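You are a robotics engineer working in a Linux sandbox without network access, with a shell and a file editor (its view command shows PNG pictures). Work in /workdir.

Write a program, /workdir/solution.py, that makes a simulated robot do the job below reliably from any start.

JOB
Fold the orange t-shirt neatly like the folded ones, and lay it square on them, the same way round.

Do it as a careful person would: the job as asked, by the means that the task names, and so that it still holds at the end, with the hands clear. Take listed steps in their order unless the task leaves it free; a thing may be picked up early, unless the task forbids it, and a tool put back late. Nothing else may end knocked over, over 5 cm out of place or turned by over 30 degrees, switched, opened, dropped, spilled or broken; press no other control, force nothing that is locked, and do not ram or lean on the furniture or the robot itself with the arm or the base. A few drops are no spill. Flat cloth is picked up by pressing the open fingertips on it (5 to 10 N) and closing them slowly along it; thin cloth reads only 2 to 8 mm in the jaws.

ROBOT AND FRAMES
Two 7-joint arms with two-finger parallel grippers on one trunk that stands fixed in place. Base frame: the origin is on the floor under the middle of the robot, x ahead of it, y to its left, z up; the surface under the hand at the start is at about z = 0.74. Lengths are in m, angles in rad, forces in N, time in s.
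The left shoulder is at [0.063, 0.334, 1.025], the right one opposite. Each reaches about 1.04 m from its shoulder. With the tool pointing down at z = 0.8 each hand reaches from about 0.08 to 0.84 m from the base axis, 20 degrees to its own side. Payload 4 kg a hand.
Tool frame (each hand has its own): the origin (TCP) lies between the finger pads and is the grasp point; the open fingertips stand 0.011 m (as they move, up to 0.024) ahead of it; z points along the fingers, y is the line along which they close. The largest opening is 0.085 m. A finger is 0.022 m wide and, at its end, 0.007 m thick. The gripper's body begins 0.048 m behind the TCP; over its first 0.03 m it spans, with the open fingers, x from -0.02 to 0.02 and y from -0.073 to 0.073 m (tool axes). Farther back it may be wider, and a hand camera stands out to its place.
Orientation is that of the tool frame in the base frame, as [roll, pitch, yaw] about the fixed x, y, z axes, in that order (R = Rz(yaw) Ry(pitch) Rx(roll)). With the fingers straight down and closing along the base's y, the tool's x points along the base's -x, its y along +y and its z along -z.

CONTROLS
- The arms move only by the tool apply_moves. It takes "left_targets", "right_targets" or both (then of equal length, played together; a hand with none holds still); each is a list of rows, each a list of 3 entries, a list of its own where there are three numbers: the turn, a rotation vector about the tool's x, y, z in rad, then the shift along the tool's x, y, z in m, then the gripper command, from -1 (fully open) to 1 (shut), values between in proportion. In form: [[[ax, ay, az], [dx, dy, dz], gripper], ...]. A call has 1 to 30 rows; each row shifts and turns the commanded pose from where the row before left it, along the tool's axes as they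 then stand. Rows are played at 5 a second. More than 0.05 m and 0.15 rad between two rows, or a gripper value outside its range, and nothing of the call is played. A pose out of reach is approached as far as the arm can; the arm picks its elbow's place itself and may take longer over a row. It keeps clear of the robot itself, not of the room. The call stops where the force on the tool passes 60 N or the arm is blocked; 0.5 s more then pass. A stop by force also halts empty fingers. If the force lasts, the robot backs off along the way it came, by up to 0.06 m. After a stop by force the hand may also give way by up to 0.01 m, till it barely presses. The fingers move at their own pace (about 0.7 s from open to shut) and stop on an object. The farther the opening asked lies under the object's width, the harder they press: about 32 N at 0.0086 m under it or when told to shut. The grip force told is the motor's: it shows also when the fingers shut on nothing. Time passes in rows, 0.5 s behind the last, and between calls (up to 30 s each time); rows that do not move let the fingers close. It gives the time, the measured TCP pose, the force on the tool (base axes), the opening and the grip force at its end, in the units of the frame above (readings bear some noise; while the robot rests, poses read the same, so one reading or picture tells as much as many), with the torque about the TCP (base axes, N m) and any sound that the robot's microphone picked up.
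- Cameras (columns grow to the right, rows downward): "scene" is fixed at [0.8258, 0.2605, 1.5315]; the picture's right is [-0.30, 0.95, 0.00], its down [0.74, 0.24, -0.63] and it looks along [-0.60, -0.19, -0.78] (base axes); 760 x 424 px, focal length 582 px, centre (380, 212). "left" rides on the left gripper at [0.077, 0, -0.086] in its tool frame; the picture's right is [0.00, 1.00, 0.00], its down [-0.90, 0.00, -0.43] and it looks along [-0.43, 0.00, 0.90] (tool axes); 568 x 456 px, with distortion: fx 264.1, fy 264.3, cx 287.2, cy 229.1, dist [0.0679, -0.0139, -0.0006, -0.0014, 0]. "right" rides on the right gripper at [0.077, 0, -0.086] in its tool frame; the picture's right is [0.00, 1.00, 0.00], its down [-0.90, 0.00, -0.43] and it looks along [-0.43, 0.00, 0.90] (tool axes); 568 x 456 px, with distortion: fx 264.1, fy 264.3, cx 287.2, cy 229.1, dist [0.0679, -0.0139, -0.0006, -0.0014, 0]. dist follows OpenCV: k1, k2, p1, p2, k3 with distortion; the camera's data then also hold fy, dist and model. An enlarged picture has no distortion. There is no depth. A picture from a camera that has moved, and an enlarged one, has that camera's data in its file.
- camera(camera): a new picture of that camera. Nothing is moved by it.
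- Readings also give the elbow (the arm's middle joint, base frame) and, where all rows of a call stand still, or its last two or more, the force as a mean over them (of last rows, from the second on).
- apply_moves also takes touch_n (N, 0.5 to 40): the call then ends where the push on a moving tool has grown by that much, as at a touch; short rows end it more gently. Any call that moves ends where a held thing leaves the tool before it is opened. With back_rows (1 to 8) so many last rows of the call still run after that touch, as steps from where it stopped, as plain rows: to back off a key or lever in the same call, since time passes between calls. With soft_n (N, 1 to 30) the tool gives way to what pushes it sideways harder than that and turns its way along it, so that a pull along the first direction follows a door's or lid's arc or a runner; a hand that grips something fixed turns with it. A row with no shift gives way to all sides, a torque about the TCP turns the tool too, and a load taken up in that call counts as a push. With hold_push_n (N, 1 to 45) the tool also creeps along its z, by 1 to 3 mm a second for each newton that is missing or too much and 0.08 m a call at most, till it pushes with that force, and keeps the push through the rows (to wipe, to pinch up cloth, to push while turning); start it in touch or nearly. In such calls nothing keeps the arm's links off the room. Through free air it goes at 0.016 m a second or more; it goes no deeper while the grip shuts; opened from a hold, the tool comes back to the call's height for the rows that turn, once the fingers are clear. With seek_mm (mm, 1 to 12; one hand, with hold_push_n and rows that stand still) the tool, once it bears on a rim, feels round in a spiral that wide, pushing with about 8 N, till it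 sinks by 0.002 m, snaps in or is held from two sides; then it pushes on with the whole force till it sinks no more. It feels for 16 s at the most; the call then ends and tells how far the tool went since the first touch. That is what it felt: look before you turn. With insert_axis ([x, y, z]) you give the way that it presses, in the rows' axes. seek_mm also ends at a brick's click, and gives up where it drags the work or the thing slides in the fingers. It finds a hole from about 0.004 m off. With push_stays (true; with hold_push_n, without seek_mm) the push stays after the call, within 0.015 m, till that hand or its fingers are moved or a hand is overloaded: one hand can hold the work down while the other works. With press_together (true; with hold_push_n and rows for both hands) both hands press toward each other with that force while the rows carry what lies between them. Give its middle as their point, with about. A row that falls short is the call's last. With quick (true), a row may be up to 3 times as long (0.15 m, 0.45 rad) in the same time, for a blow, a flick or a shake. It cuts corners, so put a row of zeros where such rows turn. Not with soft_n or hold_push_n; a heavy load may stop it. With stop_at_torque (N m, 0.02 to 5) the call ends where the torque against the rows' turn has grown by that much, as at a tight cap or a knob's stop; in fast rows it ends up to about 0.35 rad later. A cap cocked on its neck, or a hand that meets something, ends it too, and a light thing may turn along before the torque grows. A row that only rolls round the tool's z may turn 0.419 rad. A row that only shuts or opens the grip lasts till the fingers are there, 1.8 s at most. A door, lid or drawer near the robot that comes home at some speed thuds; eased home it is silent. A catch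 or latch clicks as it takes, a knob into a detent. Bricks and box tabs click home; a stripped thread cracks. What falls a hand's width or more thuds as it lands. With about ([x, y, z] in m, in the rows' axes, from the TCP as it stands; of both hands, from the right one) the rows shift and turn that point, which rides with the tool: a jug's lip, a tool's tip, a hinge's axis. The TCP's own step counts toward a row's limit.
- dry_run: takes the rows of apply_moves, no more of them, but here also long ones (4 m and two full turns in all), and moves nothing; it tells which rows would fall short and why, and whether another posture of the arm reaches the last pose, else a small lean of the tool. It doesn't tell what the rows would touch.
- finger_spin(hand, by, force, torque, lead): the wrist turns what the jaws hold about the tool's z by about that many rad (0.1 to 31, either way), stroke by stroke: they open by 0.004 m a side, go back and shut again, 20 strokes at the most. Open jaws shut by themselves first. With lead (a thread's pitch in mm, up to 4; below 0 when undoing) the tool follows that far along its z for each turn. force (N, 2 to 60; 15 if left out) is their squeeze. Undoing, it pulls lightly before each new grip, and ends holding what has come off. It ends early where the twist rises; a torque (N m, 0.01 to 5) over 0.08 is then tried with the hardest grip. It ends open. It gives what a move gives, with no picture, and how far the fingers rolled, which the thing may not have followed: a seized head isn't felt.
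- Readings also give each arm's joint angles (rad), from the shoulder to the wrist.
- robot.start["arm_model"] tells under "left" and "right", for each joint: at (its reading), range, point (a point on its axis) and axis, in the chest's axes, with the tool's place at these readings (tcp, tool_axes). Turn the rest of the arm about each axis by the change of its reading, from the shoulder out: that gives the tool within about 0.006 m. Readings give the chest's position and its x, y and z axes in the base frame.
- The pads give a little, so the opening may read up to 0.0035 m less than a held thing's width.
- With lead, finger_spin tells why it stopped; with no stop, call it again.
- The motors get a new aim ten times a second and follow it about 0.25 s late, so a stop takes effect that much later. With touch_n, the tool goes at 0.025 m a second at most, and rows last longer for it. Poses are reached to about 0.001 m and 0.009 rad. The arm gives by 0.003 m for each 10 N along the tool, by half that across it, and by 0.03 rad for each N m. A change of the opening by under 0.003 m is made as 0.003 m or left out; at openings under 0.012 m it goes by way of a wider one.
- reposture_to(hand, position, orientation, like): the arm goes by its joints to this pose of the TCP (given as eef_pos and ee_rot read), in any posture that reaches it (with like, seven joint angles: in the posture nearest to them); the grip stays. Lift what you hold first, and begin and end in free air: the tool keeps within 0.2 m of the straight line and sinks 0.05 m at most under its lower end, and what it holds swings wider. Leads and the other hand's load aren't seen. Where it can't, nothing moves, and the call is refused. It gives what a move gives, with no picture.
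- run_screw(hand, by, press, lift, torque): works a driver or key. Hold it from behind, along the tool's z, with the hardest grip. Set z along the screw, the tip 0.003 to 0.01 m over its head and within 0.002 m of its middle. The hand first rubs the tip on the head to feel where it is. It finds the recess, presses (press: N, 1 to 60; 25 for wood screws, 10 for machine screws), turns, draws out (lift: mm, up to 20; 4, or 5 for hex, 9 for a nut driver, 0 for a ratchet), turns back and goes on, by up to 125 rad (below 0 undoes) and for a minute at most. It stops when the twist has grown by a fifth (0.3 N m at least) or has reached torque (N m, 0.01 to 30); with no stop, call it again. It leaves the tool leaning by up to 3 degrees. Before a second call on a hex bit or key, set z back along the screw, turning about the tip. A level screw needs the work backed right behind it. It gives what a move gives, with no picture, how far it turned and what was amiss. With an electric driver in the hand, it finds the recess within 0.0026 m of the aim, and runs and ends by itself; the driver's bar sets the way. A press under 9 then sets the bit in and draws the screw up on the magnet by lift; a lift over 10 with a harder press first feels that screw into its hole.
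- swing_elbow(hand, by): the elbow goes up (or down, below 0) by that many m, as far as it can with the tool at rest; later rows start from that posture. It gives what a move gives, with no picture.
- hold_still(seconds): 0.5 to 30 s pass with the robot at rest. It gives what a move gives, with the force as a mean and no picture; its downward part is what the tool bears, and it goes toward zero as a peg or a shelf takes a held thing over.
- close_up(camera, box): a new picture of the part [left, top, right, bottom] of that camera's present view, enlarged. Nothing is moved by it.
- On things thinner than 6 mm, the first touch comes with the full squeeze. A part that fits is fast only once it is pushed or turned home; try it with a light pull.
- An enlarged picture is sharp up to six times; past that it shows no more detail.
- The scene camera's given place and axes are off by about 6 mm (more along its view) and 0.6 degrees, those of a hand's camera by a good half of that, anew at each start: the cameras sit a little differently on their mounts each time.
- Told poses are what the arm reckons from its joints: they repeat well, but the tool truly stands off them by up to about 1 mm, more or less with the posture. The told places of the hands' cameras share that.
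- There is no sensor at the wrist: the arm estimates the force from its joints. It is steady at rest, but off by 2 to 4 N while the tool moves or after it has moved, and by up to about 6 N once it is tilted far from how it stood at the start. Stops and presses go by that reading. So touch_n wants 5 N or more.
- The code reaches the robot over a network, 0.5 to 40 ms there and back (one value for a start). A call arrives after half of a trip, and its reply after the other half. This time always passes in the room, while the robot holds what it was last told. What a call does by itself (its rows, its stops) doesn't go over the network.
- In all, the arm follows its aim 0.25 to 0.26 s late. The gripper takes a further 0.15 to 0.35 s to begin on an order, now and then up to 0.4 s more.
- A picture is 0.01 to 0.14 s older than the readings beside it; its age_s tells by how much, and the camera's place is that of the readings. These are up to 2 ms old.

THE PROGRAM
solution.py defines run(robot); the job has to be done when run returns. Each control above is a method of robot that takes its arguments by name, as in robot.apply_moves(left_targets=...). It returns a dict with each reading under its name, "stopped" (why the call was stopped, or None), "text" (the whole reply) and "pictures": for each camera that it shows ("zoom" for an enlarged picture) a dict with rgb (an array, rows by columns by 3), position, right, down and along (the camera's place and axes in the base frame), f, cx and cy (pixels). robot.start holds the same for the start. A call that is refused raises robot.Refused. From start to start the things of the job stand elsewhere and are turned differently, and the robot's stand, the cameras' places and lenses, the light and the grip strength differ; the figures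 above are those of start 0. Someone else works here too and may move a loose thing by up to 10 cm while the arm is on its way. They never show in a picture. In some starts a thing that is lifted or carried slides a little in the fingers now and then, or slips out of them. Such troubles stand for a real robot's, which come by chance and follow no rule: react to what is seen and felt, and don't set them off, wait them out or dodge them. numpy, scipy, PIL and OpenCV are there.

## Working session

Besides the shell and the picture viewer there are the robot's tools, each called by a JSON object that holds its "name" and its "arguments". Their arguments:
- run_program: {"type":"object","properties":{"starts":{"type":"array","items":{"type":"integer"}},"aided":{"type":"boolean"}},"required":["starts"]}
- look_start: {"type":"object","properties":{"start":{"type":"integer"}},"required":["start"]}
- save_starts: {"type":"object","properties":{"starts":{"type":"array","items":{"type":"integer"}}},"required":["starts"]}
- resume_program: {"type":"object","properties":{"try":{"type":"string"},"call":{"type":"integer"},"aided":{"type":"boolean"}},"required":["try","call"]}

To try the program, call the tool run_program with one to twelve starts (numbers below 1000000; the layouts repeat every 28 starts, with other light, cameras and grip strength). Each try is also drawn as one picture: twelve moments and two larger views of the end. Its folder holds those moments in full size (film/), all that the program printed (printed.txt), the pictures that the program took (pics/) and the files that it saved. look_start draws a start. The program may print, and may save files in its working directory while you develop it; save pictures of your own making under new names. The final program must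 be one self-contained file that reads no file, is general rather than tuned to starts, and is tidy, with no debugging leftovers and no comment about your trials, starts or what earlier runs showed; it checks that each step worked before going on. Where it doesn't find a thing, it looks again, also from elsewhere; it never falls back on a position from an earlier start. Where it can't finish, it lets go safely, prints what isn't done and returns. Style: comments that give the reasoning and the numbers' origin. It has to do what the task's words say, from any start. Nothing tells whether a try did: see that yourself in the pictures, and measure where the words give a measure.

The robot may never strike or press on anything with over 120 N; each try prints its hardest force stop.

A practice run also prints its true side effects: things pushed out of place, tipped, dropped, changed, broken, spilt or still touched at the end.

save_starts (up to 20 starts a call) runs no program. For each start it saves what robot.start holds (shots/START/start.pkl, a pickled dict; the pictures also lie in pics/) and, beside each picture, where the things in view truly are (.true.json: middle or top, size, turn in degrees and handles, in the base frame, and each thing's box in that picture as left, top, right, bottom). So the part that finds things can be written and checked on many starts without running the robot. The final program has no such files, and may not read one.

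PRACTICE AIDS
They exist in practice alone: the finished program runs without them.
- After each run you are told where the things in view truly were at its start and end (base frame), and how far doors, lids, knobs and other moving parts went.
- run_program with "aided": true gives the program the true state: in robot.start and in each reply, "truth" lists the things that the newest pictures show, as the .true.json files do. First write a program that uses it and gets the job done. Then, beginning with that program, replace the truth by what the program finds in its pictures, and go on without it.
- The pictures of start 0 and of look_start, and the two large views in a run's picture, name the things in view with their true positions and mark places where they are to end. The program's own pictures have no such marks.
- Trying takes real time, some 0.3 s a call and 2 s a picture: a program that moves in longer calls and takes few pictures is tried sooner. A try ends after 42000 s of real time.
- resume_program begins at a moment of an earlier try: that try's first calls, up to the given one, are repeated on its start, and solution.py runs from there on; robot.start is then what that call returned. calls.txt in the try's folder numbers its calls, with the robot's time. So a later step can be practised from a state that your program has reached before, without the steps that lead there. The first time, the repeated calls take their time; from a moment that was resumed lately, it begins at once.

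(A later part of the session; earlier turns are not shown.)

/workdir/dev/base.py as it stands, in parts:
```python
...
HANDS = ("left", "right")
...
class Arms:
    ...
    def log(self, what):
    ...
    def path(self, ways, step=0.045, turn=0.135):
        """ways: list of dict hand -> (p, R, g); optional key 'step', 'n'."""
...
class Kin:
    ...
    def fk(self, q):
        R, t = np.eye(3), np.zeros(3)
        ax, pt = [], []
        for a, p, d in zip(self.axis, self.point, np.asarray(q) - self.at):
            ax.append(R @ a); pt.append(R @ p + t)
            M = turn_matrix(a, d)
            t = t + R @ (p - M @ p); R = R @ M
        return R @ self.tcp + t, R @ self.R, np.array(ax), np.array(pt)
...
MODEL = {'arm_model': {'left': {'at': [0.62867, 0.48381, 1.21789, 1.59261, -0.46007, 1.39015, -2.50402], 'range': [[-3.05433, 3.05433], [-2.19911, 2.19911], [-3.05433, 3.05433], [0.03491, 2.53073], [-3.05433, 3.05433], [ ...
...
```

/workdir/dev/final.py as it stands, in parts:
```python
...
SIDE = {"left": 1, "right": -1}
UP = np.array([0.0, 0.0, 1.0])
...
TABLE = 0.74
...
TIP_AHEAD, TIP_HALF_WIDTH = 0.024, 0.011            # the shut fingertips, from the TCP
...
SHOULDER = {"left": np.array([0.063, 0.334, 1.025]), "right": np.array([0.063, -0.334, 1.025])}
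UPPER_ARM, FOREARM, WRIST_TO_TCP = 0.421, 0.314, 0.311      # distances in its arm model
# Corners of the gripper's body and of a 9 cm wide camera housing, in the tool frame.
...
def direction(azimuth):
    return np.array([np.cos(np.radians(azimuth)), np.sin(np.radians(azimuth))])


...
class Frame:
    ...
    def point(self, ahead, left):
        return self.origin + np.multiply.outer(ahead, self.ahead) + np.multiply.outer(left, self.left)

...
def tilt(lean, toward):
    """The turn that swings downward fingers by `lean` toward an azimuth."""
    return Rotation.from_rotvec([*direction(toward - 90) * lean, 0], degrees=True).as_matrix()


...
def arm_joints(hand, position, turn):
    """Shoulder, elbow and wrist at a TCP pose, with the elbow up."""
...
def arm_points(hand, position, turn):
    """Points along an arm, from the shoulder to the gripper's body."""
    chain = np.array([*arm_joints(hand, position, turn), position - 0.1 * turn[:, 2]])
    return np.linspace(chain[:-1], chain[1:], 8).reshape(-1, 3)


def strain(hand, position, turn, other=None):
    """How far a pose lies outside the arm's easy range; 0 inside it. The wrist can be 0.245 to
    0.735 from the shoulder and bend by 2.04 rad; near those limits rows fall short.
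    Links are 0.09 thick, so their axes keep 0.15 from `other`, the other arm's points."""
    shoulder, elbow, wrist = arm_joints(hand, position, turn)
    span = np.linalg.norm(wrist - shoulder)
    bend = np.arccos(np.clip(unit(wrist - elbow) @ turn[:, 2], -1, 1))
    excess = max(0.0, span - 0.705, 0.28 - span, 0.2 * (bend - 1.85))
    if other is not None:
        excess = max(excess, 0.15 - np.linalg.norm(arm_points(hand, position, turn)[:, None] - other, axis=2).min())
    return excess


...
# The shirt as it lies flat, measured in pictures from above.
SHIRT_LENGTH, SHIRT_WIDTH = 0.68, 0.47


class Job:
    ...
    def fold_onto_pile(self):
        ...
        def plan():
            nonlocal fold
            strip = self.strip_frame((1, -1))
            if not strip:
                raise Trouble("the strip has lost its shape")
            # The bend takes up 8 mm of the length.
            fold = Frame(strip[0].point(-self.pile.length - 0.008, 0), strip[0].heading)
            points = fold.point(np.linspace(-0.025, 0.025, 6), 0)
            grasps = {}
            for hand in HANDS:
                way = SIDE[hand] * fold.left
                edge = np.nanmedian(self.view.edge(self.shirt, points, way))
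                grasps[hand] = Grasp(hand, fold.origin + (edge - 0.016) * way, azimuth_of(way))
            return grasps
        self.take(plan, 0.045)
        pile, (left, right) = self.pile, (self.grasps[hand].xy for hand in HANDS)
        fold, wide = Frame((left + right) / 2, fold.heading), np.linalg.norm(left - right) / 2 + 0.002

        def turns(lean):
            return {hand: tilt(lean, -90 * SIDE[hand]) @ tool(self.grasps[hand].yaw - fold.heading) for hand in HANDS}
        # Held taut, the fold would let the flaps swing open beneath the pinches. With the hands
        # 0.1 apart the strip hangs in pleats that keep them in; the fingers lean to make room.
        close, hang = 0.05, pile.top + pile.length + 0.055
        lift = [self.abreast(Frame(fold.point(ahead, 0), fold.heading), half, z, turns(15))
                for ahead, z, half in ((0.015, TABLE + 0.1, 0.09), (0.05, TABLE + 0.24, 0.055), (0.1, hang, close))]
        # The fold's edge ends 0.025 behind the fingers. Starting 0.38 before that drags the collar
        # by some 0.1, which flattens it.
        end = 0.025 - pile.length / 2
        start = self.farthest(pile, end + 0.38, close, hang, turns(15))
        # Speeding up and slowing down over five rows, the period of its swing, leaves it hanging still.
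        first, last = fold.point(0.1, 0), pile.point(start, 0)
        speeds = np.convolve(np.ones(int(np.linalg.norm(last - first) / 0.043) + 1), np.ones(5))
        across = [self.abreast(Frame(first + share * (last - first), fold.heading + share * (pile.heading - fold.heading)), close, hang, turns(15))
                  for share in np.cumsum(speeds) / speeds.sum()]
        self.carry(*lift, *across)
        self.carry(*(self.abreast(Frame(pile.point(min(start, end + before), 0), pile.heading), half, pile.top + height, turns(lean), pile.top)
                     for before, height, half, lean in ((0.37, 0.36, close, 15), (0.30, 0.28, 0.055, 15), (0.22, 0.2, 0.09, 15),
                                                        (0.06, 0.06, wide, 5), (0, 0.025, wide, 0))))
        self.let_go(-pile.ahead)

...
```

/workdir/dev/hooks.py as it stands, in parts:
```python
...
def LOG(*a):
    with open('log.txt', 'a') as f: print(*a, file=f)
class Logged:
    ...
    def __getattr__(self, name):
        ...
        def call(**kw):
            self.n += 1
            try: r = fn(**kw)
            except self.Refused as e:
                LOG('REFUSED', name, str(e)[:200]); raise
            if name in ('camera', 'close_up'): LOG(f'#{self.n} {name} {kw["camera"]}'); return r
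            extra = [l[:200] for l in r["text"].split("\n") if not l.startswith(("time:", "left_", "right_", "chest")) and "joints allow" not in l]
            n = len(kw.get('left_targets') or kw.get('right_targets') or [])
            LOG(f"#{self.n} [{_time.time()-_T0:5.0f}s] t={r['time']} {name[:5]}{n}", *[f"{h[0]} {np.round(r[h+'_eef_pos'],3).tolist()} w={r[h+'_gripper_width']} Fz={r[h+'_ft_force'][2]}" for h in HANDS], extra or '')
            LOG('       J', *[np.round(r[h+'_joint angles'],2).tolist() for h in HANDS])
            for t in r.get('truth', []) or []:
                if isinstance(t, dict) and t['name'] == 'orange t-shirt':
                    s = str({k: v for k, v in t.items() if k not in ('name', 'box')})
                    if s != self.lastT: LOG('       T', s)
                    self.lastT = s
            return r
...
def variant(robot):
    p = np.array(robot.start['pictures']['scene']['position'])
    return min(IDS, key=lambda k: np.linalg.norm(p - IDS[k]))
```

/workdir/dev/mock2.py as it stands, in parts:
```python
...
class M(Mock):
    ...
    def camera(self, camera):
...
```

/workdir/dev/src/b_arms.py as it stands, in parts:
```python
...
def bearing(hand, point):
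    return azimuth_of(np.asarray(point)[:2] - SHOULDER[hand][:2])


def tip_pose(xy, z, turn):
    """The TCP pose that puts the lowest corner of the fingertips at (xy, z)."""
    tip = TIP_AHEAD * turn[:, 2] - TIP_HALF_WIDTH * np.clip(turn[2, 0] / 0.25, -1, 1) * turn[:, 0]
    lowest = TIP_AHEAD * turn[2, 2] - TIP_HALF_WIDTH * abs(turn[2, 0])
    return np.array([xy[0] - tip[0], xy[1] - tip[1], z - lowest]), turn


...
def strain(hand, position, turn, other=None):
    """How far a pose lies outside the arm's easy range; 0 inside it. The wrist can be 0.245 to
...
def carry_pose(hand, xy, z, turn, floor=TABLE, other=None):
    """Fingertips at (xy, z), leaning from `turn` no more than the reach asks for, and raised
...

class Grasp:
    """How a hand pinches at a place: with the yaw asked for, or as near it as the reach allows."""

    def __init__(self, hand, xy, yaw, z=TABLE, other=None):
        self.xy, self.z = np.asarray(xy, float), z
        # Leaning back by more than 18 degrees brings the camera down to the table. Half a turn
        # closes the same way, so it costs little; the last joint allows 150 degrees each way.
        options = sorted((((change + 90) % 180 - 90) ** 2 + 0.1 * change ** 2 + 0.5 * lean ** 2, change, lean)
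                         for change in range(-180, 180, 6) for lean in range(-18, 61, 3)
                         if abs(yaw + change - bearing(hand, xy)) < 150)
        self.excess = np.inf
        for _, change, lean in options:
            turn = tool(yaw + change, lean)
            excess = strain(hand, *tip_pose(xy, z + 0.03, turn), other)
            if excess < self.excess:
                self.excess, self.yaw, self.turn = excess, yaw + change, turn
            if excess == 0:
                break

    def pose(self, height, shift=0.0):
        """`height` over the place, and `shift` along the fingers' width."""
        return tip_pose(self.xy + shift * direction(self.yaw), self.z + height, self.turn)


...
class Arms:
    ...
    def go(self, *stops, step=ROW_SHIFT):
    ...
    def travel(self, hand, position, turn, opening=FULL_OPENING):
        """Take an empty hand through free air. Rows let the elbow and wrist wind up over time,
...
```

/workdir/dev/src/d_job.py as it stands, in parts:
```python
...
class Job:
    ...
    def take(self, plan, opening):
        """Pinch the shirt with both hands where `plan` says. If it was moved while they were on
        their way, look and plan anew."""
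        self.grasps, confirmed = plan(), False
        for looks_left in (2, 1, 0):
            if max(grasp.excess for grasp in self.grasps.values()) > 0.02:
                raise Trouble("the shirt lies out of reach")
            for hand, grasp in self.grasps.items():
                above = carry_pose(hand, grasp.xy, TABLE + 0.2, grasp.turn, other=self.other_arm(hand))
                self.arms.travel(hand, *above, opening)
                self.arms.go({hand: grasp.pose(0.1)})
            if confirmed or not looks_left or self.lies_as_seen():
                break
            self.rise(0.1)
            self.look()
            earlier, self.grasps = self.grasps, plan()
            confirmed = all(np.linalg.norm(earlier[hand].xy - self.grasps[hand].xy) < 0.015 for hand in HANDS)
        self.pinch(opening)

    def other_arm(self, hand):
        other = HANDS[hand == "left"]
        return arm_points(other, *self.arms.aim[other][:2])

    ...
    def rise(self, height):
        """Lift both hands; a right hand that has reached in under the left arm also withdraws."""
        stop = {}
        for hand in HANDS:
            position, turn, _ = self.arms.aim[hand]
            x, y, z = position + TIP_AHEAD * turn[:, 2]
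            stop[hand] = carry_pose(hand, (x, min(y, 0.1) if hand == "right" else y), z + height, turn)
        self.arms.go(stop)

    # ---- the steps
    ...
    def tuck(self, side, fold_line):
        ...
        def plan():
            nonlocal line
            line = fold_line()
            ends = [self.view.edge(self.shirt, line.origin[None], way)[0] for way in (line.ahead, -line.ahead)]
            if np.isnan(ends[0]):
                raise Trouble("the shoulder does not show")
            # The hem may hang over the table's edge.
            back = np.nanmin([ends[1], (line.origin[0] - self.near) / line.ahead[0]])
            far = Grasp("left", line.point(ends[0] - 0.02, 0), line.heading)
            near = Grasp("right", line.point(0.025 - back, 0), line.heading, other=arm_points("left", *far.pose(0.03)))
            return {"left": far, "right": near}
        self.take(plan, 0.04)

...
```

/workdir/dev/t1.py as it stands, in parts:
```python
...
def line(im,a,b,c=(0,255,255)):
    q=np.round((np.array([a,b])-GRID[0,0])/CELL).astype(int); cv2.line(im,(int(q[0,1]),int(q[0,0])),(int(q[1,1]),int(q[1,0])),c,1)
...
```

View /workdir/v/p.jpg

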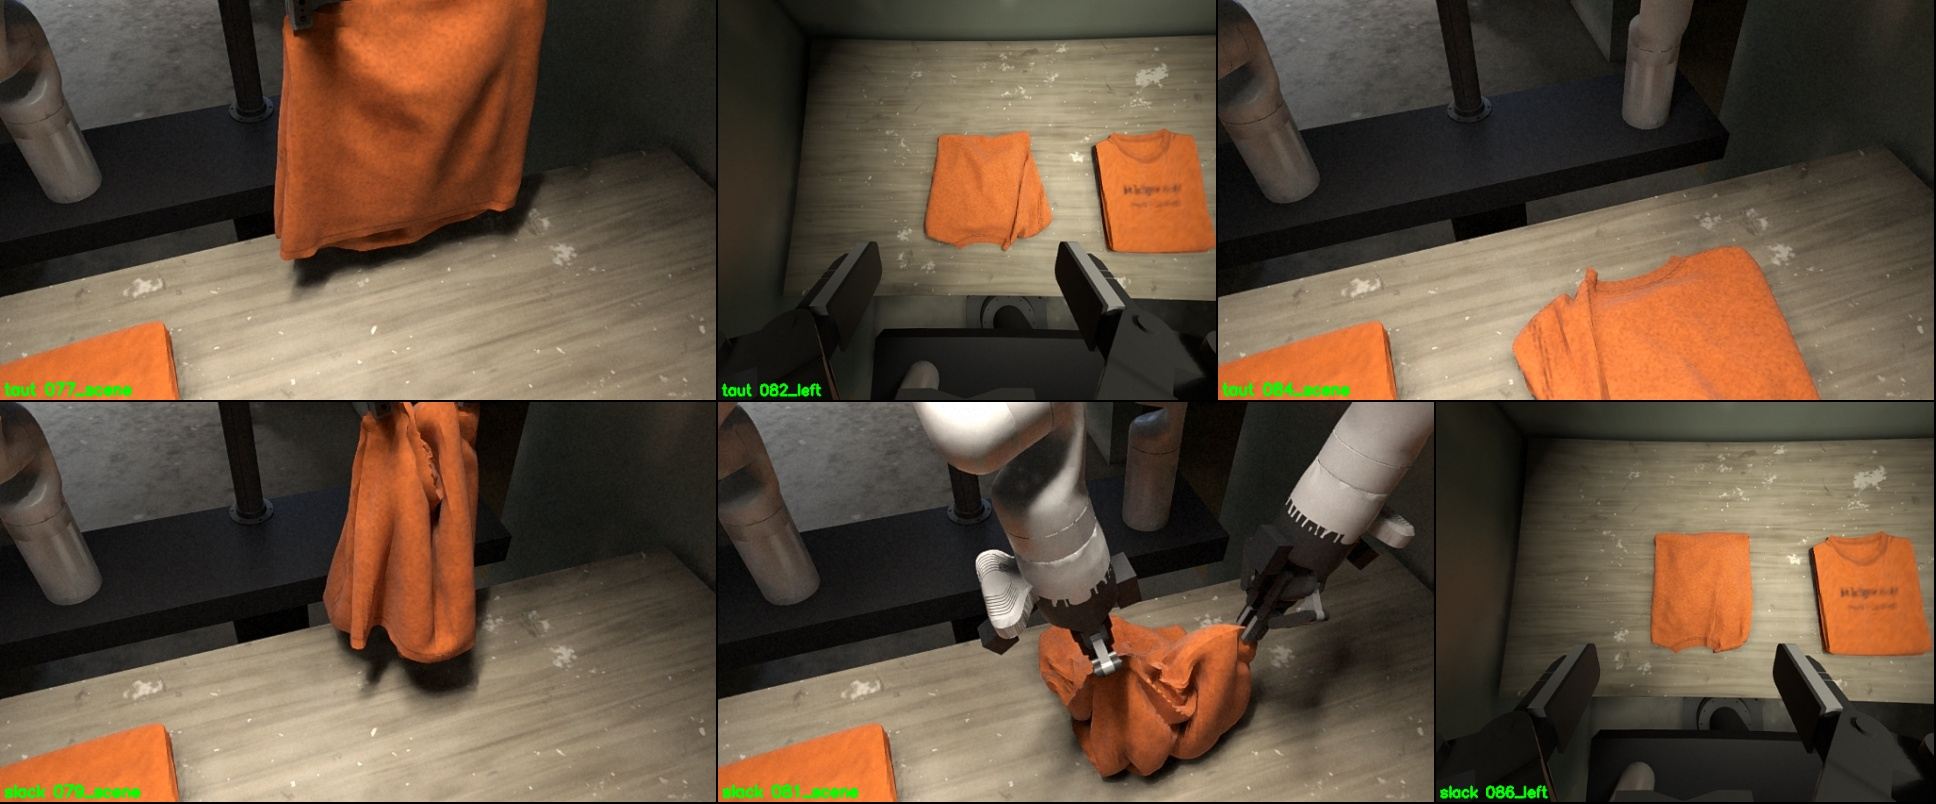

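```bash
cd /workdir; for s in 0 11 19 14 17 13 15 26; do echo -n "$s: "; grep -B3 grasps runs/019_start$s/log.txt | grep '^#' | grep -o 'w=[0-9.]*' | tr '\n' ' '; echo; awk '/>> fold_onto_pile/{f=1} f' runs/019_start$s/log.txt | grep -A2 -E 'apply(2|3)[0-9]' | grep -E 'T|J' | cut -c1-330; done; grep -n "def pinch3" -A32 dev/base.py
```

```text
0: w=0.0068 w=0.0044 w=0.0029 w=0.0029 w=0.0032 w=0.0036 w=0.0032 w=0.0023 w=0.004 w=0.004 
       J [0.73, 0.85, 0.43, 0.62, -0.91, 0.75, -1.74] [-0.04, 0.65, 0.42, 0.61, -0.64, 1.48, -1.24]
       T {'centre': [0.761, -0.305, 1.02], 'corners': [[0.853, -0.399, 0.879], [0.821, -0.203, 0.914], [0.705, -0.224, 0.876], [0.733, -0.413, 0.893]], 'top_z': 1.206, 'own_corners': [[0.75, -0.208, 0.871], [0.736, -0.363, 0.88], [0.756, -0.344, 0.917], [0.742, -0.3, 0.944]], 'lies_open': 0.09, 'neck': [0.809, -0.294, 0.822]}
11: w=0.0071 w=0.0057 w=0.0048 w=0.0023 w=0.004 w=0.0036 w=0.0036 w=0.0036 w=0.0032 w=0.0036 
       J [0.32, 0.85, -0.18, 0.58, -0.32, 0.78, -1.58] [0.06, 0.7, 0.06, 0.6, -0.41, 1.19, -1.64]
       T {'centre': [0.836, -0.149, 1.025], 'corners': [[0.967, -0.111, 0.906], [0.855, -0.049, 0.892], [0.756, -0.154, 1.009], [0.833, -0.279, 0.899]], 'top_z': 1.206, 'own_corners': [[0.833, -0.111, 0.887], [0.824, -0.191, 0.891], [0.814, -0.171, 0.907], [0.8, -0.131, 0.914]], 'lies_open': 0.09, 'neck': [0.875, -0.17, 0.829]}
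19: w=0.004 w=0.0028 w=0.0031 w=0.0031 w=0.0031 w=0.0037 w=0.004 w=0.0037 w=0.004 w=0.0047 
       J [0.35, 0.66, 0.1, 0.64, -0.42, 1.22, -1.77] [0.18, 0.66, -0.04, 0.59, -0.3, 1.35, -1.74]
       T {'centre': [0.745, -0.044, 1.03], 'corners': [[0.849, 0.0, 0.898], [0.677, 0.048, 0.893], [0.645, -0.092, 0.904], [0.824, -0.143, 0.884]], 'top_z': 1.207, 'own_corners': [[0.759, 0.017, 0.876], [0.735, -0.094, 0.891], [0.729, -0.079, 0.913], [0.713, -0.041, 0.934]], 'lies_open': 0.09, 'neck': [0.771, -0.028, 0.845]}
14: w=0.0072 w=0.0049 w=0.0032 w=0.0041 w=0.0032 w=0.0043 w=0.0032 w=0.0032 w=0.0032 w=0.0064 
       J [0.87, 0.87, 0.47, 0.66, -0.92, 0.56, -2.16] [-0.2, 0.63, 0.25, 0.63, -0.49, 1.42, -0.82]
       T {'centre': [0.745, -0.379, 1.032], 'corners': [[0.847, -0.449, 0.871], [0.78, -0.261, 0.919], [0.648, -0.312, 0.908], [0.733, -0.499, 0.892]], 'top_z': 1.212, 'own_corners': [[0.696, -0.339, 0.903], [0.724, -0.427, 0.883], [0.762, -0.451, 0.923], [0.72, -0.351, 0.927]], 'lies_open': 0.09, 'neck': [0.757, -0.374, 0.829]}
17: w=0.0071 w=0.0041 w=0.0052 w=0.0041 w=0.0041 w=0.0032 w=0.0028 w=0.0024 w=0.0052 w=0.0041 
       J [0.84, 0.78, 0.51, 0.62, -0.78, 0.93, -2.12] [-0.18, 0.61, 0.09, 0.57, -0.38, 1.65, -1.19]
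       T {'centre': [0.691, -0.309, 1.034], 'corners': [[0.79, -0.387, 0.892], [0.774, -0.213, 0.911], [0.656, -0.189, 0.907], [0.685, -0.418, 0.901]], 'top_z': 1.216, 'own_corners': [[0.669, -0.233, 0.889], [0.668, -0.356, 0.891], [0.711, -0.361, 0.924], [0.663, -0.311, 0.936]], 'lies_open': 0.09, 'neck': [0.72, -0.296, 0.836]}
13: w=0.0048 w=0.0056 w=0.0031 w=0.0045 w=0.0025 w=0.0039 w=0.0028 w=0.002 w=0.0025 w=0.0031 
       J [0.59, 1.13, -0.13, 0.57, -2.06, 0.35, 0.03] [-0.24, 0.68, 0.11, 0.62, -0.46, 1.25, -1.29]
       T {'centre': [0.824, -0.381, 1.01], 'corners': [[0.909, -0.28, 0.931], [0.762, -0.275, 0.879], [0.736, -0.464, 0.909], [0.882, -0.502, 0.889]], 'top_z': 1.202, 'own_corners': [[0.796, -0.275, 0.855], [0.793, -0.464, 0.896], [0.826, -0.385, 0.906], [0.818, -0.335, 0.914]], 'lies_open': 0.1, 'neck': [0.861, -0.395, 0.81]}
15: w=0.0067 w=0.0064 w=0.0029 w=0.0035 w=0.0035 w=0.0035 w=0.0051 w=0.0019 w=0.0038 w=0.0048 
       J [0.07, 0.72, -0.25, 0.56, -0.13, 1.18, -1.85] [0.44, 0.76, 0.39, 0.67, -0.82, 0.97, -1.37]
       T {'centre': [0.824, 0.073, 1.024], 'corners': [[0.909, 0.146, 0.905], [0.773, 0.173, 0.899], [0.747, 0.001, 0.892], [0.9, -0.048, 0.9]], 'top_z': 1.204, 'own_corners': [[0.735, 0.098, 0.899], [0.789, 0.034, 0.879], [0.809, 0.05, 0.923], [0.8, 0.091, 0.934]], 'lies_open': 0.1, 'neck': [0.9, 0.062, 0.842]}
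26: w=0.0059 w=0.004 w=0.0033 w=0.0036 w=0.0033 w=0.0036 w=0.004 w=0.0026 w=0.0026 w=0.0033 
       J [0.57, 1.24, -1.02, 0.54, -0.84, -0.01, -0.64] [-0.3, 0.65, 0.36, 0.62, -0.6, 1.46, -1.01]
       T {'centre': [0.745, -0.473, 1.013], 'corners': [[0.8, -0.595, 0.883], [0.814, -0.375, 0.926], [0.642, -0.411, 0.872], [0.759, -0.609, 0.893]], 'top_z': 1.197, 'own_corners': [[0.696, -0.365, 0.851], [0.713, -0.552, 0.86], [0.722, -0.461, 0.897], [0.726, -0.421, 0.906]], 'lies_open': 0.1, 'neck': [0.777, -0.5, 0.835]}
221:def pinch3(A, spots, opening=0.04, layers=2, lift=0.03, z=TABLE, hover=0.05, split=False, n=6):
222-    g = grip_for(opening); depth = 0.004 - 0.001 * layers
223-    at = lambda dz, gg=None, side=0, **kw: dict({h: (tip_to_tcp(xy, z + dz, R) + side * unit(R[:, 0] * [1, 1, 0]), R, gg) for h, (xy, R) in spots.items()}, **kw)
224-    A.go(at(hover + 0.05, g), at(hover, g))
225-    down = [at(0.01 - depth), at(-depth)]
226-    if split: A.go(*down); down = []
227-    close = [at(-depth, grip_for(opening * max(0, 1 - (i + 1) / 3)), side=0.0005 * (-1) ** i) for i in range(n)]
228-    A.go(*down, *close, at(lift, step=0.025))
229-    return {h: A.width(h) for h in spots}
230-def look2(A, yc):
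231-    A.go(dict(left=([0.30, yc + 0.10, 1.32], tool(0, 26, 0), OPEN), right=(*in_air('right', [0.33, min(yc - 0.35, 0.1), 1.30], 0, 24, 0), OPEN)))
232-    shots(A.robot)
233-    A.last = A.robot.hold_still(seconds=0.5); A.log('still')
234-def let_go(A, out, opening=0.035, far=0.025):
235-    p = {h: A.cmd(h)[0] for h in HANDS}; out = np.r_[out, 0]
236-    at = lambda d, z, g=None: {h: (p[h] + d * out + [0, 0, z], None, g) for h in HANDS}
237-    A.go(at(0, 0.001, grip_for(opening)), at(0.001, 0.002), at(0.002, 0.003), at(0.6 * far, 0.005), at(far, 0.015), at(far, 0.06))
238-def redness(rgb):
239-    c = cv2.GaussianBlur(rgb.astype(np.float32), (0, 0), 1.0) + 4
240-    return np.log(c[..., 0] / c[..., 1])
241-def quick_mask(pic, box, z=0.745, res=0.002, seed=None):
242-    r = ortho(pic, box, z, res, img=redness(pic['rgb']))
243-    m = (r > 0.42).astype(np.uint8)
244-    m = cv2.morphologyEx(m, cv2.MORPH_CLOSE, np.ones((5, 5), np.uint8))
245-    n, lab = cv2.connectedComponents(m)
246-    return lab == lab[int((seed[0] - box[0]) / res), int((seed[1] - box[2]) / res)]
```

```bash
cd /workdir; python - <<'E'
import sys,re,pickle; sys.path.insert(0,'dev')
from base import *
K={h:Kin(MODEL,h) for h in HANDS}
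def show(tag,ql,qr):
    out=[]
    P={}
    for h,q in zip(HANDS,(ql,qr)):
        p,R,_,pt=K[h].fk(q); c=np.array([pt[1],pt[3],pt[5],p-0.1*R[:,2]]); P[h]=np.linspace(c[:-1],c[1:],20).reshape(-1,3)
        if h=='right': out=[np.round(pt[3],2),np.round(pt[5],2),np.round(p,2)]
    pole=np.linalg.norm(P['right'][:,:2],axis=1).min(); gap=np.linalg.norm(P['left'][:,None]-P['right'],axis=2).min()
    print(tag,'elbow,wrist,tcp',*out,'pole %.3f gap %.3f'%(pole,gap))
for s in (0,8,11,12,13,14,15,17,19,21,26):
    L=open(f'runs/019_start{s}/log.txt').read().split('>> tuck')
    for k,part in enumerate(L[1:]):
        part=part.split('>> look')[0]
        ls=part.split('\n'); seen=set()
        for i,l in enumerate(ls):
            if l.startswith('       J') and ('reach' in ls[i-1] or 'apply13' in ls[i-1]) and (k==1 or s==15):
                q=eval('['+l.split('J')[1].replace('] [','],[')+']'); key=tuple(np.round(q[1],0))+('reach' in ls[i-1],)
                if key in seen: continue
                seen.add(key); show(f"{s} {k} {'SHORT' if 'reach' in ls[i-1] else 'ok   '}",*q)
E
```

```text
0 1 ok    elbow,wrist,tcp [0.2  0.01 1.23] [0.04 0.18 1.01] [0.25 0.27 0.79] pole 0.155 gap 0.148
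8 1 SHORT elbow,wrist,tcp [0.05 0.01 1.28] [0.06 0.07 0.97] [0.3  0.27 0.97] pole 0.045 gap 0.158
8 1 ok    elbow,wrist,tcp [0.04 0.04 1.23] [0.07 0.19 0.96] [0.28 0.34 0.79] pole 0.043 gap 0.150
8 1 SHORT elbow,wrist,tcp [0.04 0.   1.29] [0.07 0.16 1.01] [0.28 0.31 0.85] pole 0.045 gap 0.150
11 1 ok    elbow,wrist,tcp [0.16 0.04 1.2 ] [0.15 0.23 0.95] [0.38 0.37 0.8 ] pole 0.148 gap 0.151
12 1 SHORT elbow,wrist,tcp [ 0.01 -0.11  1.38] [0.03 0.04 1.1 ] [0.27 0.19 0.98] pole 0.025 gap 0.174
13 1 ok    elbow,wrist,tcp [0.22 0.01 1.22] [0.11 0.19 0.99] [0.34 0.26 0.8 ] pole 0.191 gap 0.142
14 1 ok    elbow,wrist,tcp [ 0.12 -0.02  1.3 ] [0.07 0.17 1.05] [0.25 0.21 0.8 ] pole 0.114 gap 0.147
15 0 ok    elbow,wrist,tcp [0.12 0.01 1.26] [0.12 0.19 1.  ] [0.34 0.26 0.79] pole 0.114 gap 0.150
15 0 SHORT elbow,wrist,tcp [0.22 0.05 1.12] [0.07 0.23 0.91] [0.33 0.4  0.92] pole 0.185 gap 0.151
15 1 ok    elbow,wrist,tcp [0.12 0.06 1.17] [0.23 0.27 0.96] [0.34 0.51 0.79] pole 0.108 gap 0.154
17 1 ok    elbow,wrist,tcp [ 0.1  -0.03  1.31] [0.12 0.17 1.06] [0.26 0.24 0.8 ] pole 0.104 gap 0.144
19 1 ok    elbow,wrist,tcp [ 0.33 -0.02  1.1 ] [0.42 0.27 1.01] [0.27 0.43 0.79] pole 0.262 gap 0.167
21 1 SHORT elbow,wrist,tcp [ 0.01 -0.12  1.38] [0.03 0.05 1.12] [0.27 0.18 0.98] pole 0.022 gap 0.182
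26 1 ok    elbow,wrist,tcp [0.14 0.   1.27] [0.13 0.18 1.01] [0.34 0.23 0.79] pole 0.133 gap 0.146
```

View /workdir/runs/019_start12/film/11_178s.png

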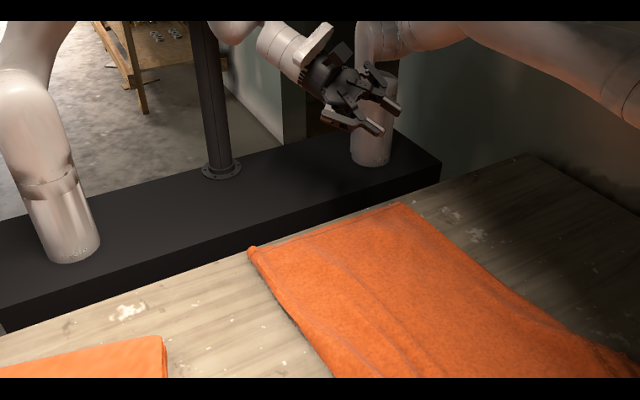

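```bash
cd /workdir/dev; python - <<'E'
p='src/a_head.py'; s=open(p).read()
s=s.replace("""UPPER_ARM, FOREARM""","""POST = np.array([-0.04, 0.0])                       # the trunk's upright, as the scene camera shows it
UPPER_ARM, FOREARM""")
open(p,'w').write(s)
p='src/b_arms.py'; s=open(p).read()
s=s.replace('''    """Points along an arm, from the shoulder to the gripper's body."""
    chain = np.array([*arm_joints(hand, position, turn), position - 0.1 * turn[:, 2]])''','''    """Points along an arm, from the foot of its column to the gripper's body."""
    chain = np.array([SHOULDER[hand] - 0.25 * UP, *arm_joints(hand, position, turn), position - 0.1 * turn[:, 2]])''')
s=s.replace('''    Links are 0.09 thick, so their axes keep 0.15 from `other`, the other arm's points."""''','''    Links are 0.09 thick, so their axes keep 0.15 from the post and from `other`, the other arm's points."""''')
s=s.replace('''    excess = max(0.0, span - 0.705, 0.28 - span, 0.2 * (bend - 1.85))
    if other is not None:
        excess = max(excess, 0.15 - np.linalg.norm(arm_points(hand, position, turn)[:, None] - other, axis=2).min())
    return excess''','''    points = arm_points(hand, position, turn)
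    gap = np.linalg.norm(points[:, :2] - POST, axis=1).min()
    if other is not None:
        gap = min(gap, np.linalg.norm(points[:, None] - other, axis=2).min())
    return max(0.0, span - 0.705, 0.28 - span, 0.2 * (bend - 1.85), 0.15 - gap)''')
open(p,'w').write(s)
p='src/d_job.py'; s=open(p).read()
s=s.replace("(edge - 0.016) * way","(edge - INSET) * way")
s=s.replace("SHIRT_LENGTH, SHIRT_WIDTH = 0.68, 0.47\n","SHIRT_LENGTH, SHIRT_WIDTH = 0.68, 0.47\nINSET, CLOSE = 0.016, 0.05\n")
s=s.replace("close, hang = 0.05, pile.top","close, hang = min(CLOSE, wide), pile.top")
s=s.replace("((0.015, TABLE + 0.1, 0.09), (0.05, TABLE + 0.24, 0.055), (0.1, hang, close))","((0.015, TABLE + 0.1, (wide + close) / 2), (0.05, TABLE + 0.24, close), (0.1, hang, close))")
s=s.replace("(0.30, 0.28, 0.055, 15), (0.22, 0.2, 0.09, 15),","(0.30, 0.28, close, 15), (0.22, 0.2, (wide + close) / 2, 15),")
s=s.replace("end = 0.025 - pile.length / 2","end = 0.010 - pile.length / 2")
s=s.replace("return {hand: tilt(lean, -90 * SIDE[hand])","return {hand: tilt(lean * (CLOSE < 0.095), -90 * SIDE[hand])")
open(p,'w').write(s)
p='hooks.py'; s=open(p).read()
s=s.replace("Fz={r[h+'_ft_force'][2]}","F={list(r[h+'_ft_force'])}").replace("F={list(r[h+'_ft_force'])}","F={np.round(r[h+'_ft_force'],1).tolist()}")
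open(p,'w').write(s)
E
cat > devrun.py <<'E'
def _wrap(name):
    fn = getattr(Job, name)
    def w(self, *a, **k):
        global STEP
        if name in ('spread', 'lay_flat', 'tuck', 'fold_onto_pile'): STEP = name
        LOG('>>', name); r = fn(self, *a, **k)
        if name == 'look_at_pile': LOG('   pile', r, np.round(self.pile.origin, 3), round(self.pile.heading, 1), np.round([self.pile.length, self.pile.width, self.pile.top], 3), 'table', self.near, self.far)
        if name == 'lies_as_seen': LOG('   seen', r)
        if name == 'take': LOG('   grasps', {h: (np.round(g.xy, 3).tolist(), round(g.yaw), round(float(np.degrees(np.arccos(-g.turn[2, 2])))), round(g.excess, 3)) for h, g in self.grasps.items()})
        if name == 'carry' and STEP == 'fold_onto_pile':
            for c in ('scene', 'left', 'right'): self.arms.robot.camera(camera=c)
        return r
    setattr(Job, name, w)
STEP = None
for _n in ('look_at_pile', 'lies_as_seen', 'take', 'spread', 'lay_flat', 'tuck', 'fold_onto_pile', 'look', 'carry'): _wrap(_n)
_run = run
def run(robot):
    r = Logged(robot)
    setup(r)
    try: _run(r)
    except Trouble as e: print('TROUBLE', e); LOG('TROUBLE', e)
E
cat > var.py <<'E'
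def setup(robot):
    global INSET, CLOSE
    v = variant(robot); k = {3: 0, 1: 0, 6: 0, 8: 1, 2: 1, 7: 1, 12: 2, 4: 2, 9: 2, 21: 3, 5: 3, 10: 3}.get(v, 0)
    INSET, CLOSE = [(0.016, 0.09), (0.04, 1), (0.04, 0.075), (0.016, 1)][k]
    LOG('variant', v, INSET, CLOSE)
E
cat > build.sh <<'E'
#!/bin/bash
cd /workdir; cat dev/src/[a-z]_*.py > dev/final.py; cat dev/final.py dev/hooks.py dev/devrun.py ${1:-dev/var.py} > solution.py
E
./build.sh; for s in 0 3 8 11 12 15 19 21 26 4 5; do python mock2.py $s 2>&1 | tail -3; grep grasps /tmp/mock/log.txt | sed -n 4p; done
```

```text
start 0 time 179 calls 124 releases 5 gap (np.float64(0.115), 89) cpu 8
   grasps {'left': ([0.921, 0.255], -6, 30, 0.0), 'right': ([0.31, 0.255], 30, 33, 0.0)}
start 3 time 180 calls 125 releases 5 gap (np.float64(0.116), 89) cpu 7
   grasps {'left': ([0.923, 0.241], 0, 33, 0.0), 'right': ([0.31, 0.241], 24, 36, 0.0)}
start 8 time 180 calls 125 releases 5 gap (np.float64(0.114), 89) cpu 8
   grasps {'left': ([0.935, 0.276], 0, 33, 0.0), 'right': ([0.344, 0.276], 24, 45, 0.0)}
start 11 time 185 calls 126 releases 5 gap (np.float64(0.124), 90) cpu 8
   grasps {'left': ([0.923, 0.368], 0, 30, 0.0), 'right': ([0.394, 0.368], 36, 54, 0.0)}
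start 12 time 184 calls 125 releases 5 gap (np.float64(0.113), 89) cpu 8
   grasps {'left': ([0.869, 0.22], 0, 24, 0.0), 'right': ([0.256, 0.22], 30, 24, 0.0)}
  SHORT call 71 phase 2 right 0.066 12 [0.324 0.366 0.898] [ 1.18  1.63 -0.79  1.22  3.05  1.97 -3.05]
start 15 time 197 calls 128 releases 5 gap (np.float64(0.112), 87) cpu 8
   grasps {'left': ([0.833, 0.525], 6, 18, 0.0), 'right': ([0.344, 0.525], 66, 57, 0.0)}
start 19 time 188 calls 126 releases 5 gap (np.float64(0.132), 90) cpu 8
   grasps {'left': ([0.873, 0.408], 0, 24, 0.0), 'right': ([0.26, 0.408], 138, 39, 0.0)}
start 21 time 184 calls 124 releases 5 gap (np.float64(0.115), 89) cpu 8
   grasps {'left': ([0.871, 0.221], 0, 24, 0.0), 'right': ([0.258, 0.221], 30, 24, 0.0)}
start 26 time 183 calls 125 releases 5 gap (np.float64(0.125), 89) cpu 8
   grasps {'left': ([0.935, 0.22], 0, 36, 0.0), 'right': ([0.344, 0.22], 18, 36, 0.0)}
start 4 time 186 calls 126 releases 5 gap (np.float64(0.116), 89) cpu 7
   grasps {'left': ([0.869, 0.227], 0, 24, 0.0), 'right': ([0.256, 0.227], 36, 24, 0.0)}
  SHORT call 37 phase 1 left 0.004 6 [0.904 0.375 0.872] [-0.05  1.37  0.42  0.03 -0.43  1.35 -1.51]
start 5 time 180 calls 125 releases 5 gap (np.float64(0.115), 89) cpu 8
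   grasps {'left': ([0.921, 0.22], 0, 33, 0.0), 'right': ([0.308, 0.22], 24, 30, 0.0)}
```

```bash
cd /workdir/dev; python - <<'E'
p='src/b_arms.py'; s=open(p).read()
s=s.replace('''class Grasp:
    """How a hand pinches at a place: with the yaw asked for, or as near it as the reach allows."""

    def __init__(self, hand, xy, yaw, z=TABLE, other=None):
''','''def hover_pose(hand, xy, z, turn, other=None):
    """Fingertips at height z over xy, or drawn back toward the shoulder till the arm is at ease."""
    poses = [tip_pose(xy - back * direction(bearing(hand, xy)), z, turn) for back in np.arange(0, 0.3, 0.02)]
    return min(poses, key=lambda pose: strain(hand, *pose, other))


class Grasp:
    """How a hand pinches at a place: with the yaw asked for, or as near it as the reach allows.
    `stations` are where it must reach so turned: (shift, height, the other arm's points there)."""

    def __init__(self, hand, xy, yaw, z=TABLE, stations=((0, 0.03, None),)):
''')
s=s.replace('''            excess = strain(hand, *tip_pose(xy, z + 0.03, turn), other)
''','''            excess = max(strain(hand, *tip_pose(xy + shift, z + height, turn), other) for shift, height, other in stations)
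''')
open(p,'w').write(s)
p='src/d_job.py'; s=open(p).read()
s=s.replace('''                above = carry_pose(hand, grasp.xy, TABLE + 0.2, grasp.turn, other=self.other_arm(hand))
                self.arms.travel(hand, *above, opening)
                self.arms.go({hand: grasp.pose(0.1)})
''','''                self.arms.travel(hand, *hover_pose(hand, grasp.xy, grasp.z + 0.2, grasp.turn, self.other_arm(hand)), opening)
                self.arms.go({hand: grasp.pose(0.09)})
''')
s=s.replace('''        stop = {}
        for hand in HANDS:
            position, turn, _ = self.arms.aim[hand]
            x, y, z = position + TIP_AHEAD * turn[:, 2]
            stop[hand] = carry_pose(hand, (x, min(y, 0.1) if hand == "right" else y), z + height, turn)
        self.arms.go(stop)
''','''        stop, other = {}, None
        for hand in HANDS:
            position, turn, _ = self.arms.aim[hand]
            tip = position + TIP_AHEAD * turn[:, 2]
            stop[hand] = hover_pose(hand, tip[:2], tip[2] + height, turn, other)
            other = arm_points(hand, *stop[hand])
        self.arms.go(stop)
''')
s=s.replace('''            near = Grasp("right", line.point(0.025 - back, 0), line.heading, other=arm_points("left", *far.pose(0.03)))
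            return {"left": far, "right": near}
''','''            # The right hand works under the left arm, also at the top of the path below.
            stations = [(shift, height, arm_points("left", *carry_pose("left", far.xy + shift, TABLE + height, far.turn)))
                        for shift, height in ((0, 0.09), (-side * 0.17 * line.left, 0.165))]
            return {"left": far, "right": Grasp("right", line.point(0.025 - back, 0), line.heading, stations=stations)}
''')
open(p,'w').write(s)
E
./build.sh; for s in 0 3 8 11 12 15 19 21 26 4 5; do python mock2.py $s 2>&1 | tail -3; grep grasps /tmp/mock/log.txt | sed -n 3,4p; done
```

```text
start 0 time 178 calls 124 releases 5 gap (np.float64(0.133), 71) cpu 8
   grasps {'left': ([0.921, -0.006], 0, 48, 0.0), 'right': ([0.31, -0.008], 12, 27, 0.0)}
   grasps {'left': ([0.921, 0.256], -6, 30, 0.0), 'right': ([0.31, 0.256], 36, 36, 0.0)}
start 3 time 178 calls 124 releases 5 gap (np.float64(0.128), 89) cpu 8
   grasps {'left': ([0.921, -0.02], -12, 45, 0.0), 'right': ([0.31, -0.019], 6, 21, 0.0)}
   grasps {'left': ([0.923, 0.241], 0, 33, 0.0), 'right': ([0.31, 0.241], 30, 36, 0.0)}
start 8 time 179 calls 125 releases 5 gap (np.float64(0.131), 89) cpu 8
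   grasps {'left': ([0.935, 0.015], -12, 45, 0.0), 'right': ([0.344, 0.014], 12, 33, 0.0)}
   grasps {'left': ([0.935, 0.276], 0, 33, 0.0), 'right': ([0.344, 0.276], 30, 48, 0.0)}
start 11 time 183 calls 126 releases 5 gap (np.float64(0.154), 90) cpu 8
   grasps {'left': ([0.923, 0.106], 1, 39, 0.0), 'right': ([0.394, 0.101], 25, 57, 0.0)}
   grasps {'left': ([0.923, 0.368], 0, 30, 0.0), 'right': ([0.394, 0.368], 42, 57, 0.0)}
start 12 time 184 calls 125 releases 5 gap (np.float64(0.119), 89) cpu 8
   grasps {'left': ([0.869, -0.041], -6, 39, 0.0), 'right': ([0.256, -0.041], 0, 9, 0.0)}
   grasps {'left': ([0.869, 0.22], 0, 24, 0.0), 'right': ([0.256, 0.22], 36, 24, 0.0)}
start 15 time 191 calls 126 releases 5 gap (np.float64(0.153), 89) cpu 8
   grasps {'left': ([0.835, 0.263], 1, 15, 0.0), 'right': ([0.344, 0.259], 121, 45, 0.0)}
   grasps {'left': ([0.833, 0.525], 6, 18, 0.0), 'right': ([0.344, 0.525], 72, 60, 0.0)}
start 19 time 188 calls 128 releases 5 gap (np.float64(0.161), 92) cpu 8
   grasps {'left': ([0.873, 0.146], 0, 27, 0.0), 'right': ([0.26, 0.142], 150, 45, 0.0)}
   grasps {'left': ([0.873, 0.409], 0, 24, 0.0), 'right': ([0.26, 0.409], 138, 45, 0.0)}
start 21 time 183 calls 124 releases 5 gap (np.float64(0.13), 89) cpu 8
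   grasps {'left': ([0.869, -0.04], -6, 39, 0.0), 'right': ([0.258, -0.039], 0, 9, 0.0)}
   grasps {'left': ([0.871, 0.221], 0, 24, 0.0), 'right': ([0.258, 0.221], 36, 27, 0.0)}
start 26 time 182 calls 125 releases 5 gap (np.float64(0.139), 89) cpu 7
   grasps {'left': ([0.935, -0.041], -12, 51, 0.0), 'right': ([0.344, -0.043], 6, 12, 0.0)}
   grasps {'left': ([0.935, 0.22], 0, 36, 0.0), 'right': ([0.344, 0.22], 18, 42, 0.0)}
start 4 time 182 calls 125 releases 5 gap (np.float64(0.125), 89) cpu 7
   grasps {'left': ([0.869, -0.036], -6, 39, 0.0), 'right': ([0.256, -0.036], 0, 12, 0.0)}
   grasps {'left': ([0.869, 0.227], 0, 24, 0.0), 'right': ([0.256, 0.227], 36, 27, 0.0)}
  SHORT call 37 phase 1 left 0.004 6 [0.904 0.375 0.872] [-0.05  1.37  0.42  0.03 -0.43  1.35 -1.51]
start 5 time 179 calls 125 releases 5 gap (np.float64(0.121), 89) cpu 8
   grasps {'left': ([0.921, -0.042], -12, 48, 0.0), 'right': ([0.308, -0.043], 0, 9, 0.0)}
   grasps {'left': ([0.921, 0.22], 0, 33, 0.0), 'right': ([0.308, 0.22], 24, 33, 0.0)}
```

```bash
cd /workdir/dev; sed -i 's/((0, 0.09), (-side \* 0.17 \* line.left, 0.165))/((0, 0.06), (-side * 0.13 * line.left, 0.11))/' src/d_job.py; ./build.sh; for s in 0 8 11 15 19 1 2 6 7 9 10; do python mock2.py $s 2>&1 | tail -3; grep grasps /tmp/mock/log.txt | sed -n 3,4p; done
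```

```text
start 0 time 177 calls 124 releases 5 gap (np.float64(0.122), 89) cpu 8
   grasps {'left': ([0.921, -0.006], 0, 48, 0.0), 'right': ([0.31, -0.008], 6, 15, 0.0)}
   grasps {'left': ([0.921, 0.256], -6, 30, 0.0), 'right': ([0.31, 0.256], 30, 36, 0.0)}
start 8 time 179 calls 125 releases 5 gap (np.float64(0.131), 89) cpu 8
   grasps {'left': ([0.935, 0.015], -12, 45, 0.0), 'right': ([0.344, 0.014], 6, 18, 0.0)}
   grasps {'left': ([0.935, 0.276], 0, 33, 0.0), 'right': ([0.344, 0.276], 30, 45, 0.0)}
start 11 time 183 calls 126 releases 5 gap (np.float64(0.13), 90) cpu 8
   grasps {'left': ([0.923, 0.106], 1, 39, 0.0), 'right': ([0.394, 0.101], 19, 45, 0.0)}
   grasps {'left': ([0.923, 0.368], 0, 30, 0.0), 'right': ([0.394, 0.368], 36, 57, 0.0)}
start 15 time 191 calls 126 releases 5 gap (np.float64(0.14), 90) cpu 8
   grasps {'left': ([0.835, 0.263], 1, 15, 0.0), 'right': ([0.344, 0.259], 49, 60, 0.0)}
   grasps {'left': ([0.833, 0.525], 6, 18, 0.0), 'right': ([0.344, 0.525], 72, 57, 0.0)}
start 19 time 185 calls 126 releases 5 gap (np.float64(0.146), 90) cpu 8
   grasps {'left': ([0.873, 0.146], 0, 27, 0.0), 'right': ([0.26, 0.142], 48, 36, 0.0)}
   grasps {'left': ([0.873, 0.409], 0, 24, 0.0), 'right': ([0.26, 0.409], 138, 42, 0.0)}
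  SHORT call 37 phase 1 left 0.004 6 [0.857 0.405 0.873] [-0.09  1.35  0.45  0.03 -0.45  1.51 -1.47]
start 1 time 182 calls 125 releases 5 gap (np.float64(0.117), 89) cpu 8
   grasps {'left': ([0.869, -0.016], -6, 36, 0.0), 'right': ([0.256, -0.016], 0, 3, 0.0)}
   grasps {'left': ([0.869, 0.244], 0, 21, 0.0), 'right': ([0.256, 0.244], 42, 27, 0.0)}
start 2 time 178 calls 124 releases 5 gap (np.float64(0.123), 89) cpu 8
   grasps {'left': ([0.935, -0.019], -12, 48, 0.0), 'right': ([0.344, -0.019], 0, 6, 0.0)}
   grasps {'left': ([0.935, 0.242], -6, 33, 0.0), 'right': ([0.344, 0.242], 24, 36, 0.0)}
start 6 time 178 calls 124 releases 5 gap (np.float64(0.126), 89) cpu 8
   grasps {'left': ([0.921, 0.03], -6, 42, 0.0), 'right': ([0.31, 0.027], 6, 24, 0.0)}
   grasps {'left': ([0.921, 0.291], 0, 30, 0.0), 'right': ([0.31, 0.291], 42, 39, 0.0)}
start 7 time 178 calls 124 releases 5 gap (np.float64(0.127), 89) cpu 8
   grasps {'left': ([0.935, -0.042], -12, 51, 0.0), 'right': ([0.344, -0.043], 0, 0, 0.0)}
   grasps {'left': ([0.935, 0.221], 0, 36, 0.0), 'right': ([0.344, 0.221], 18, 39, 0.0)}
start 9 time 178 calls 124 releases 5 gap (np.float64(0.123), 89) cpu 9
   grasps {'left': ([0.919, -0.012], -12, 45, 0.0), 'right': ([0.308, -0.014], 0, 3, 0.0)}
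   grasps {'left': ([0.919, 0.249], 0, 30, 0.0), 'right': ([0.308, 0.249], 30, 36, 0.0)}
start 10 time 179 calls 124 releases 5 gap (np.float64(0.124), 89) cpu 8
   grasps {'left': ([0.935, -0.041], -12, 51, 0.0), 'right': ([0.334, -0.042], 0, 0, 0.0)}
   grasps {'left': ([0.935, 0.221], 0, 36, 0.0), 'right': ([0.334, 0.221], 18, 39, 0.0)}
```

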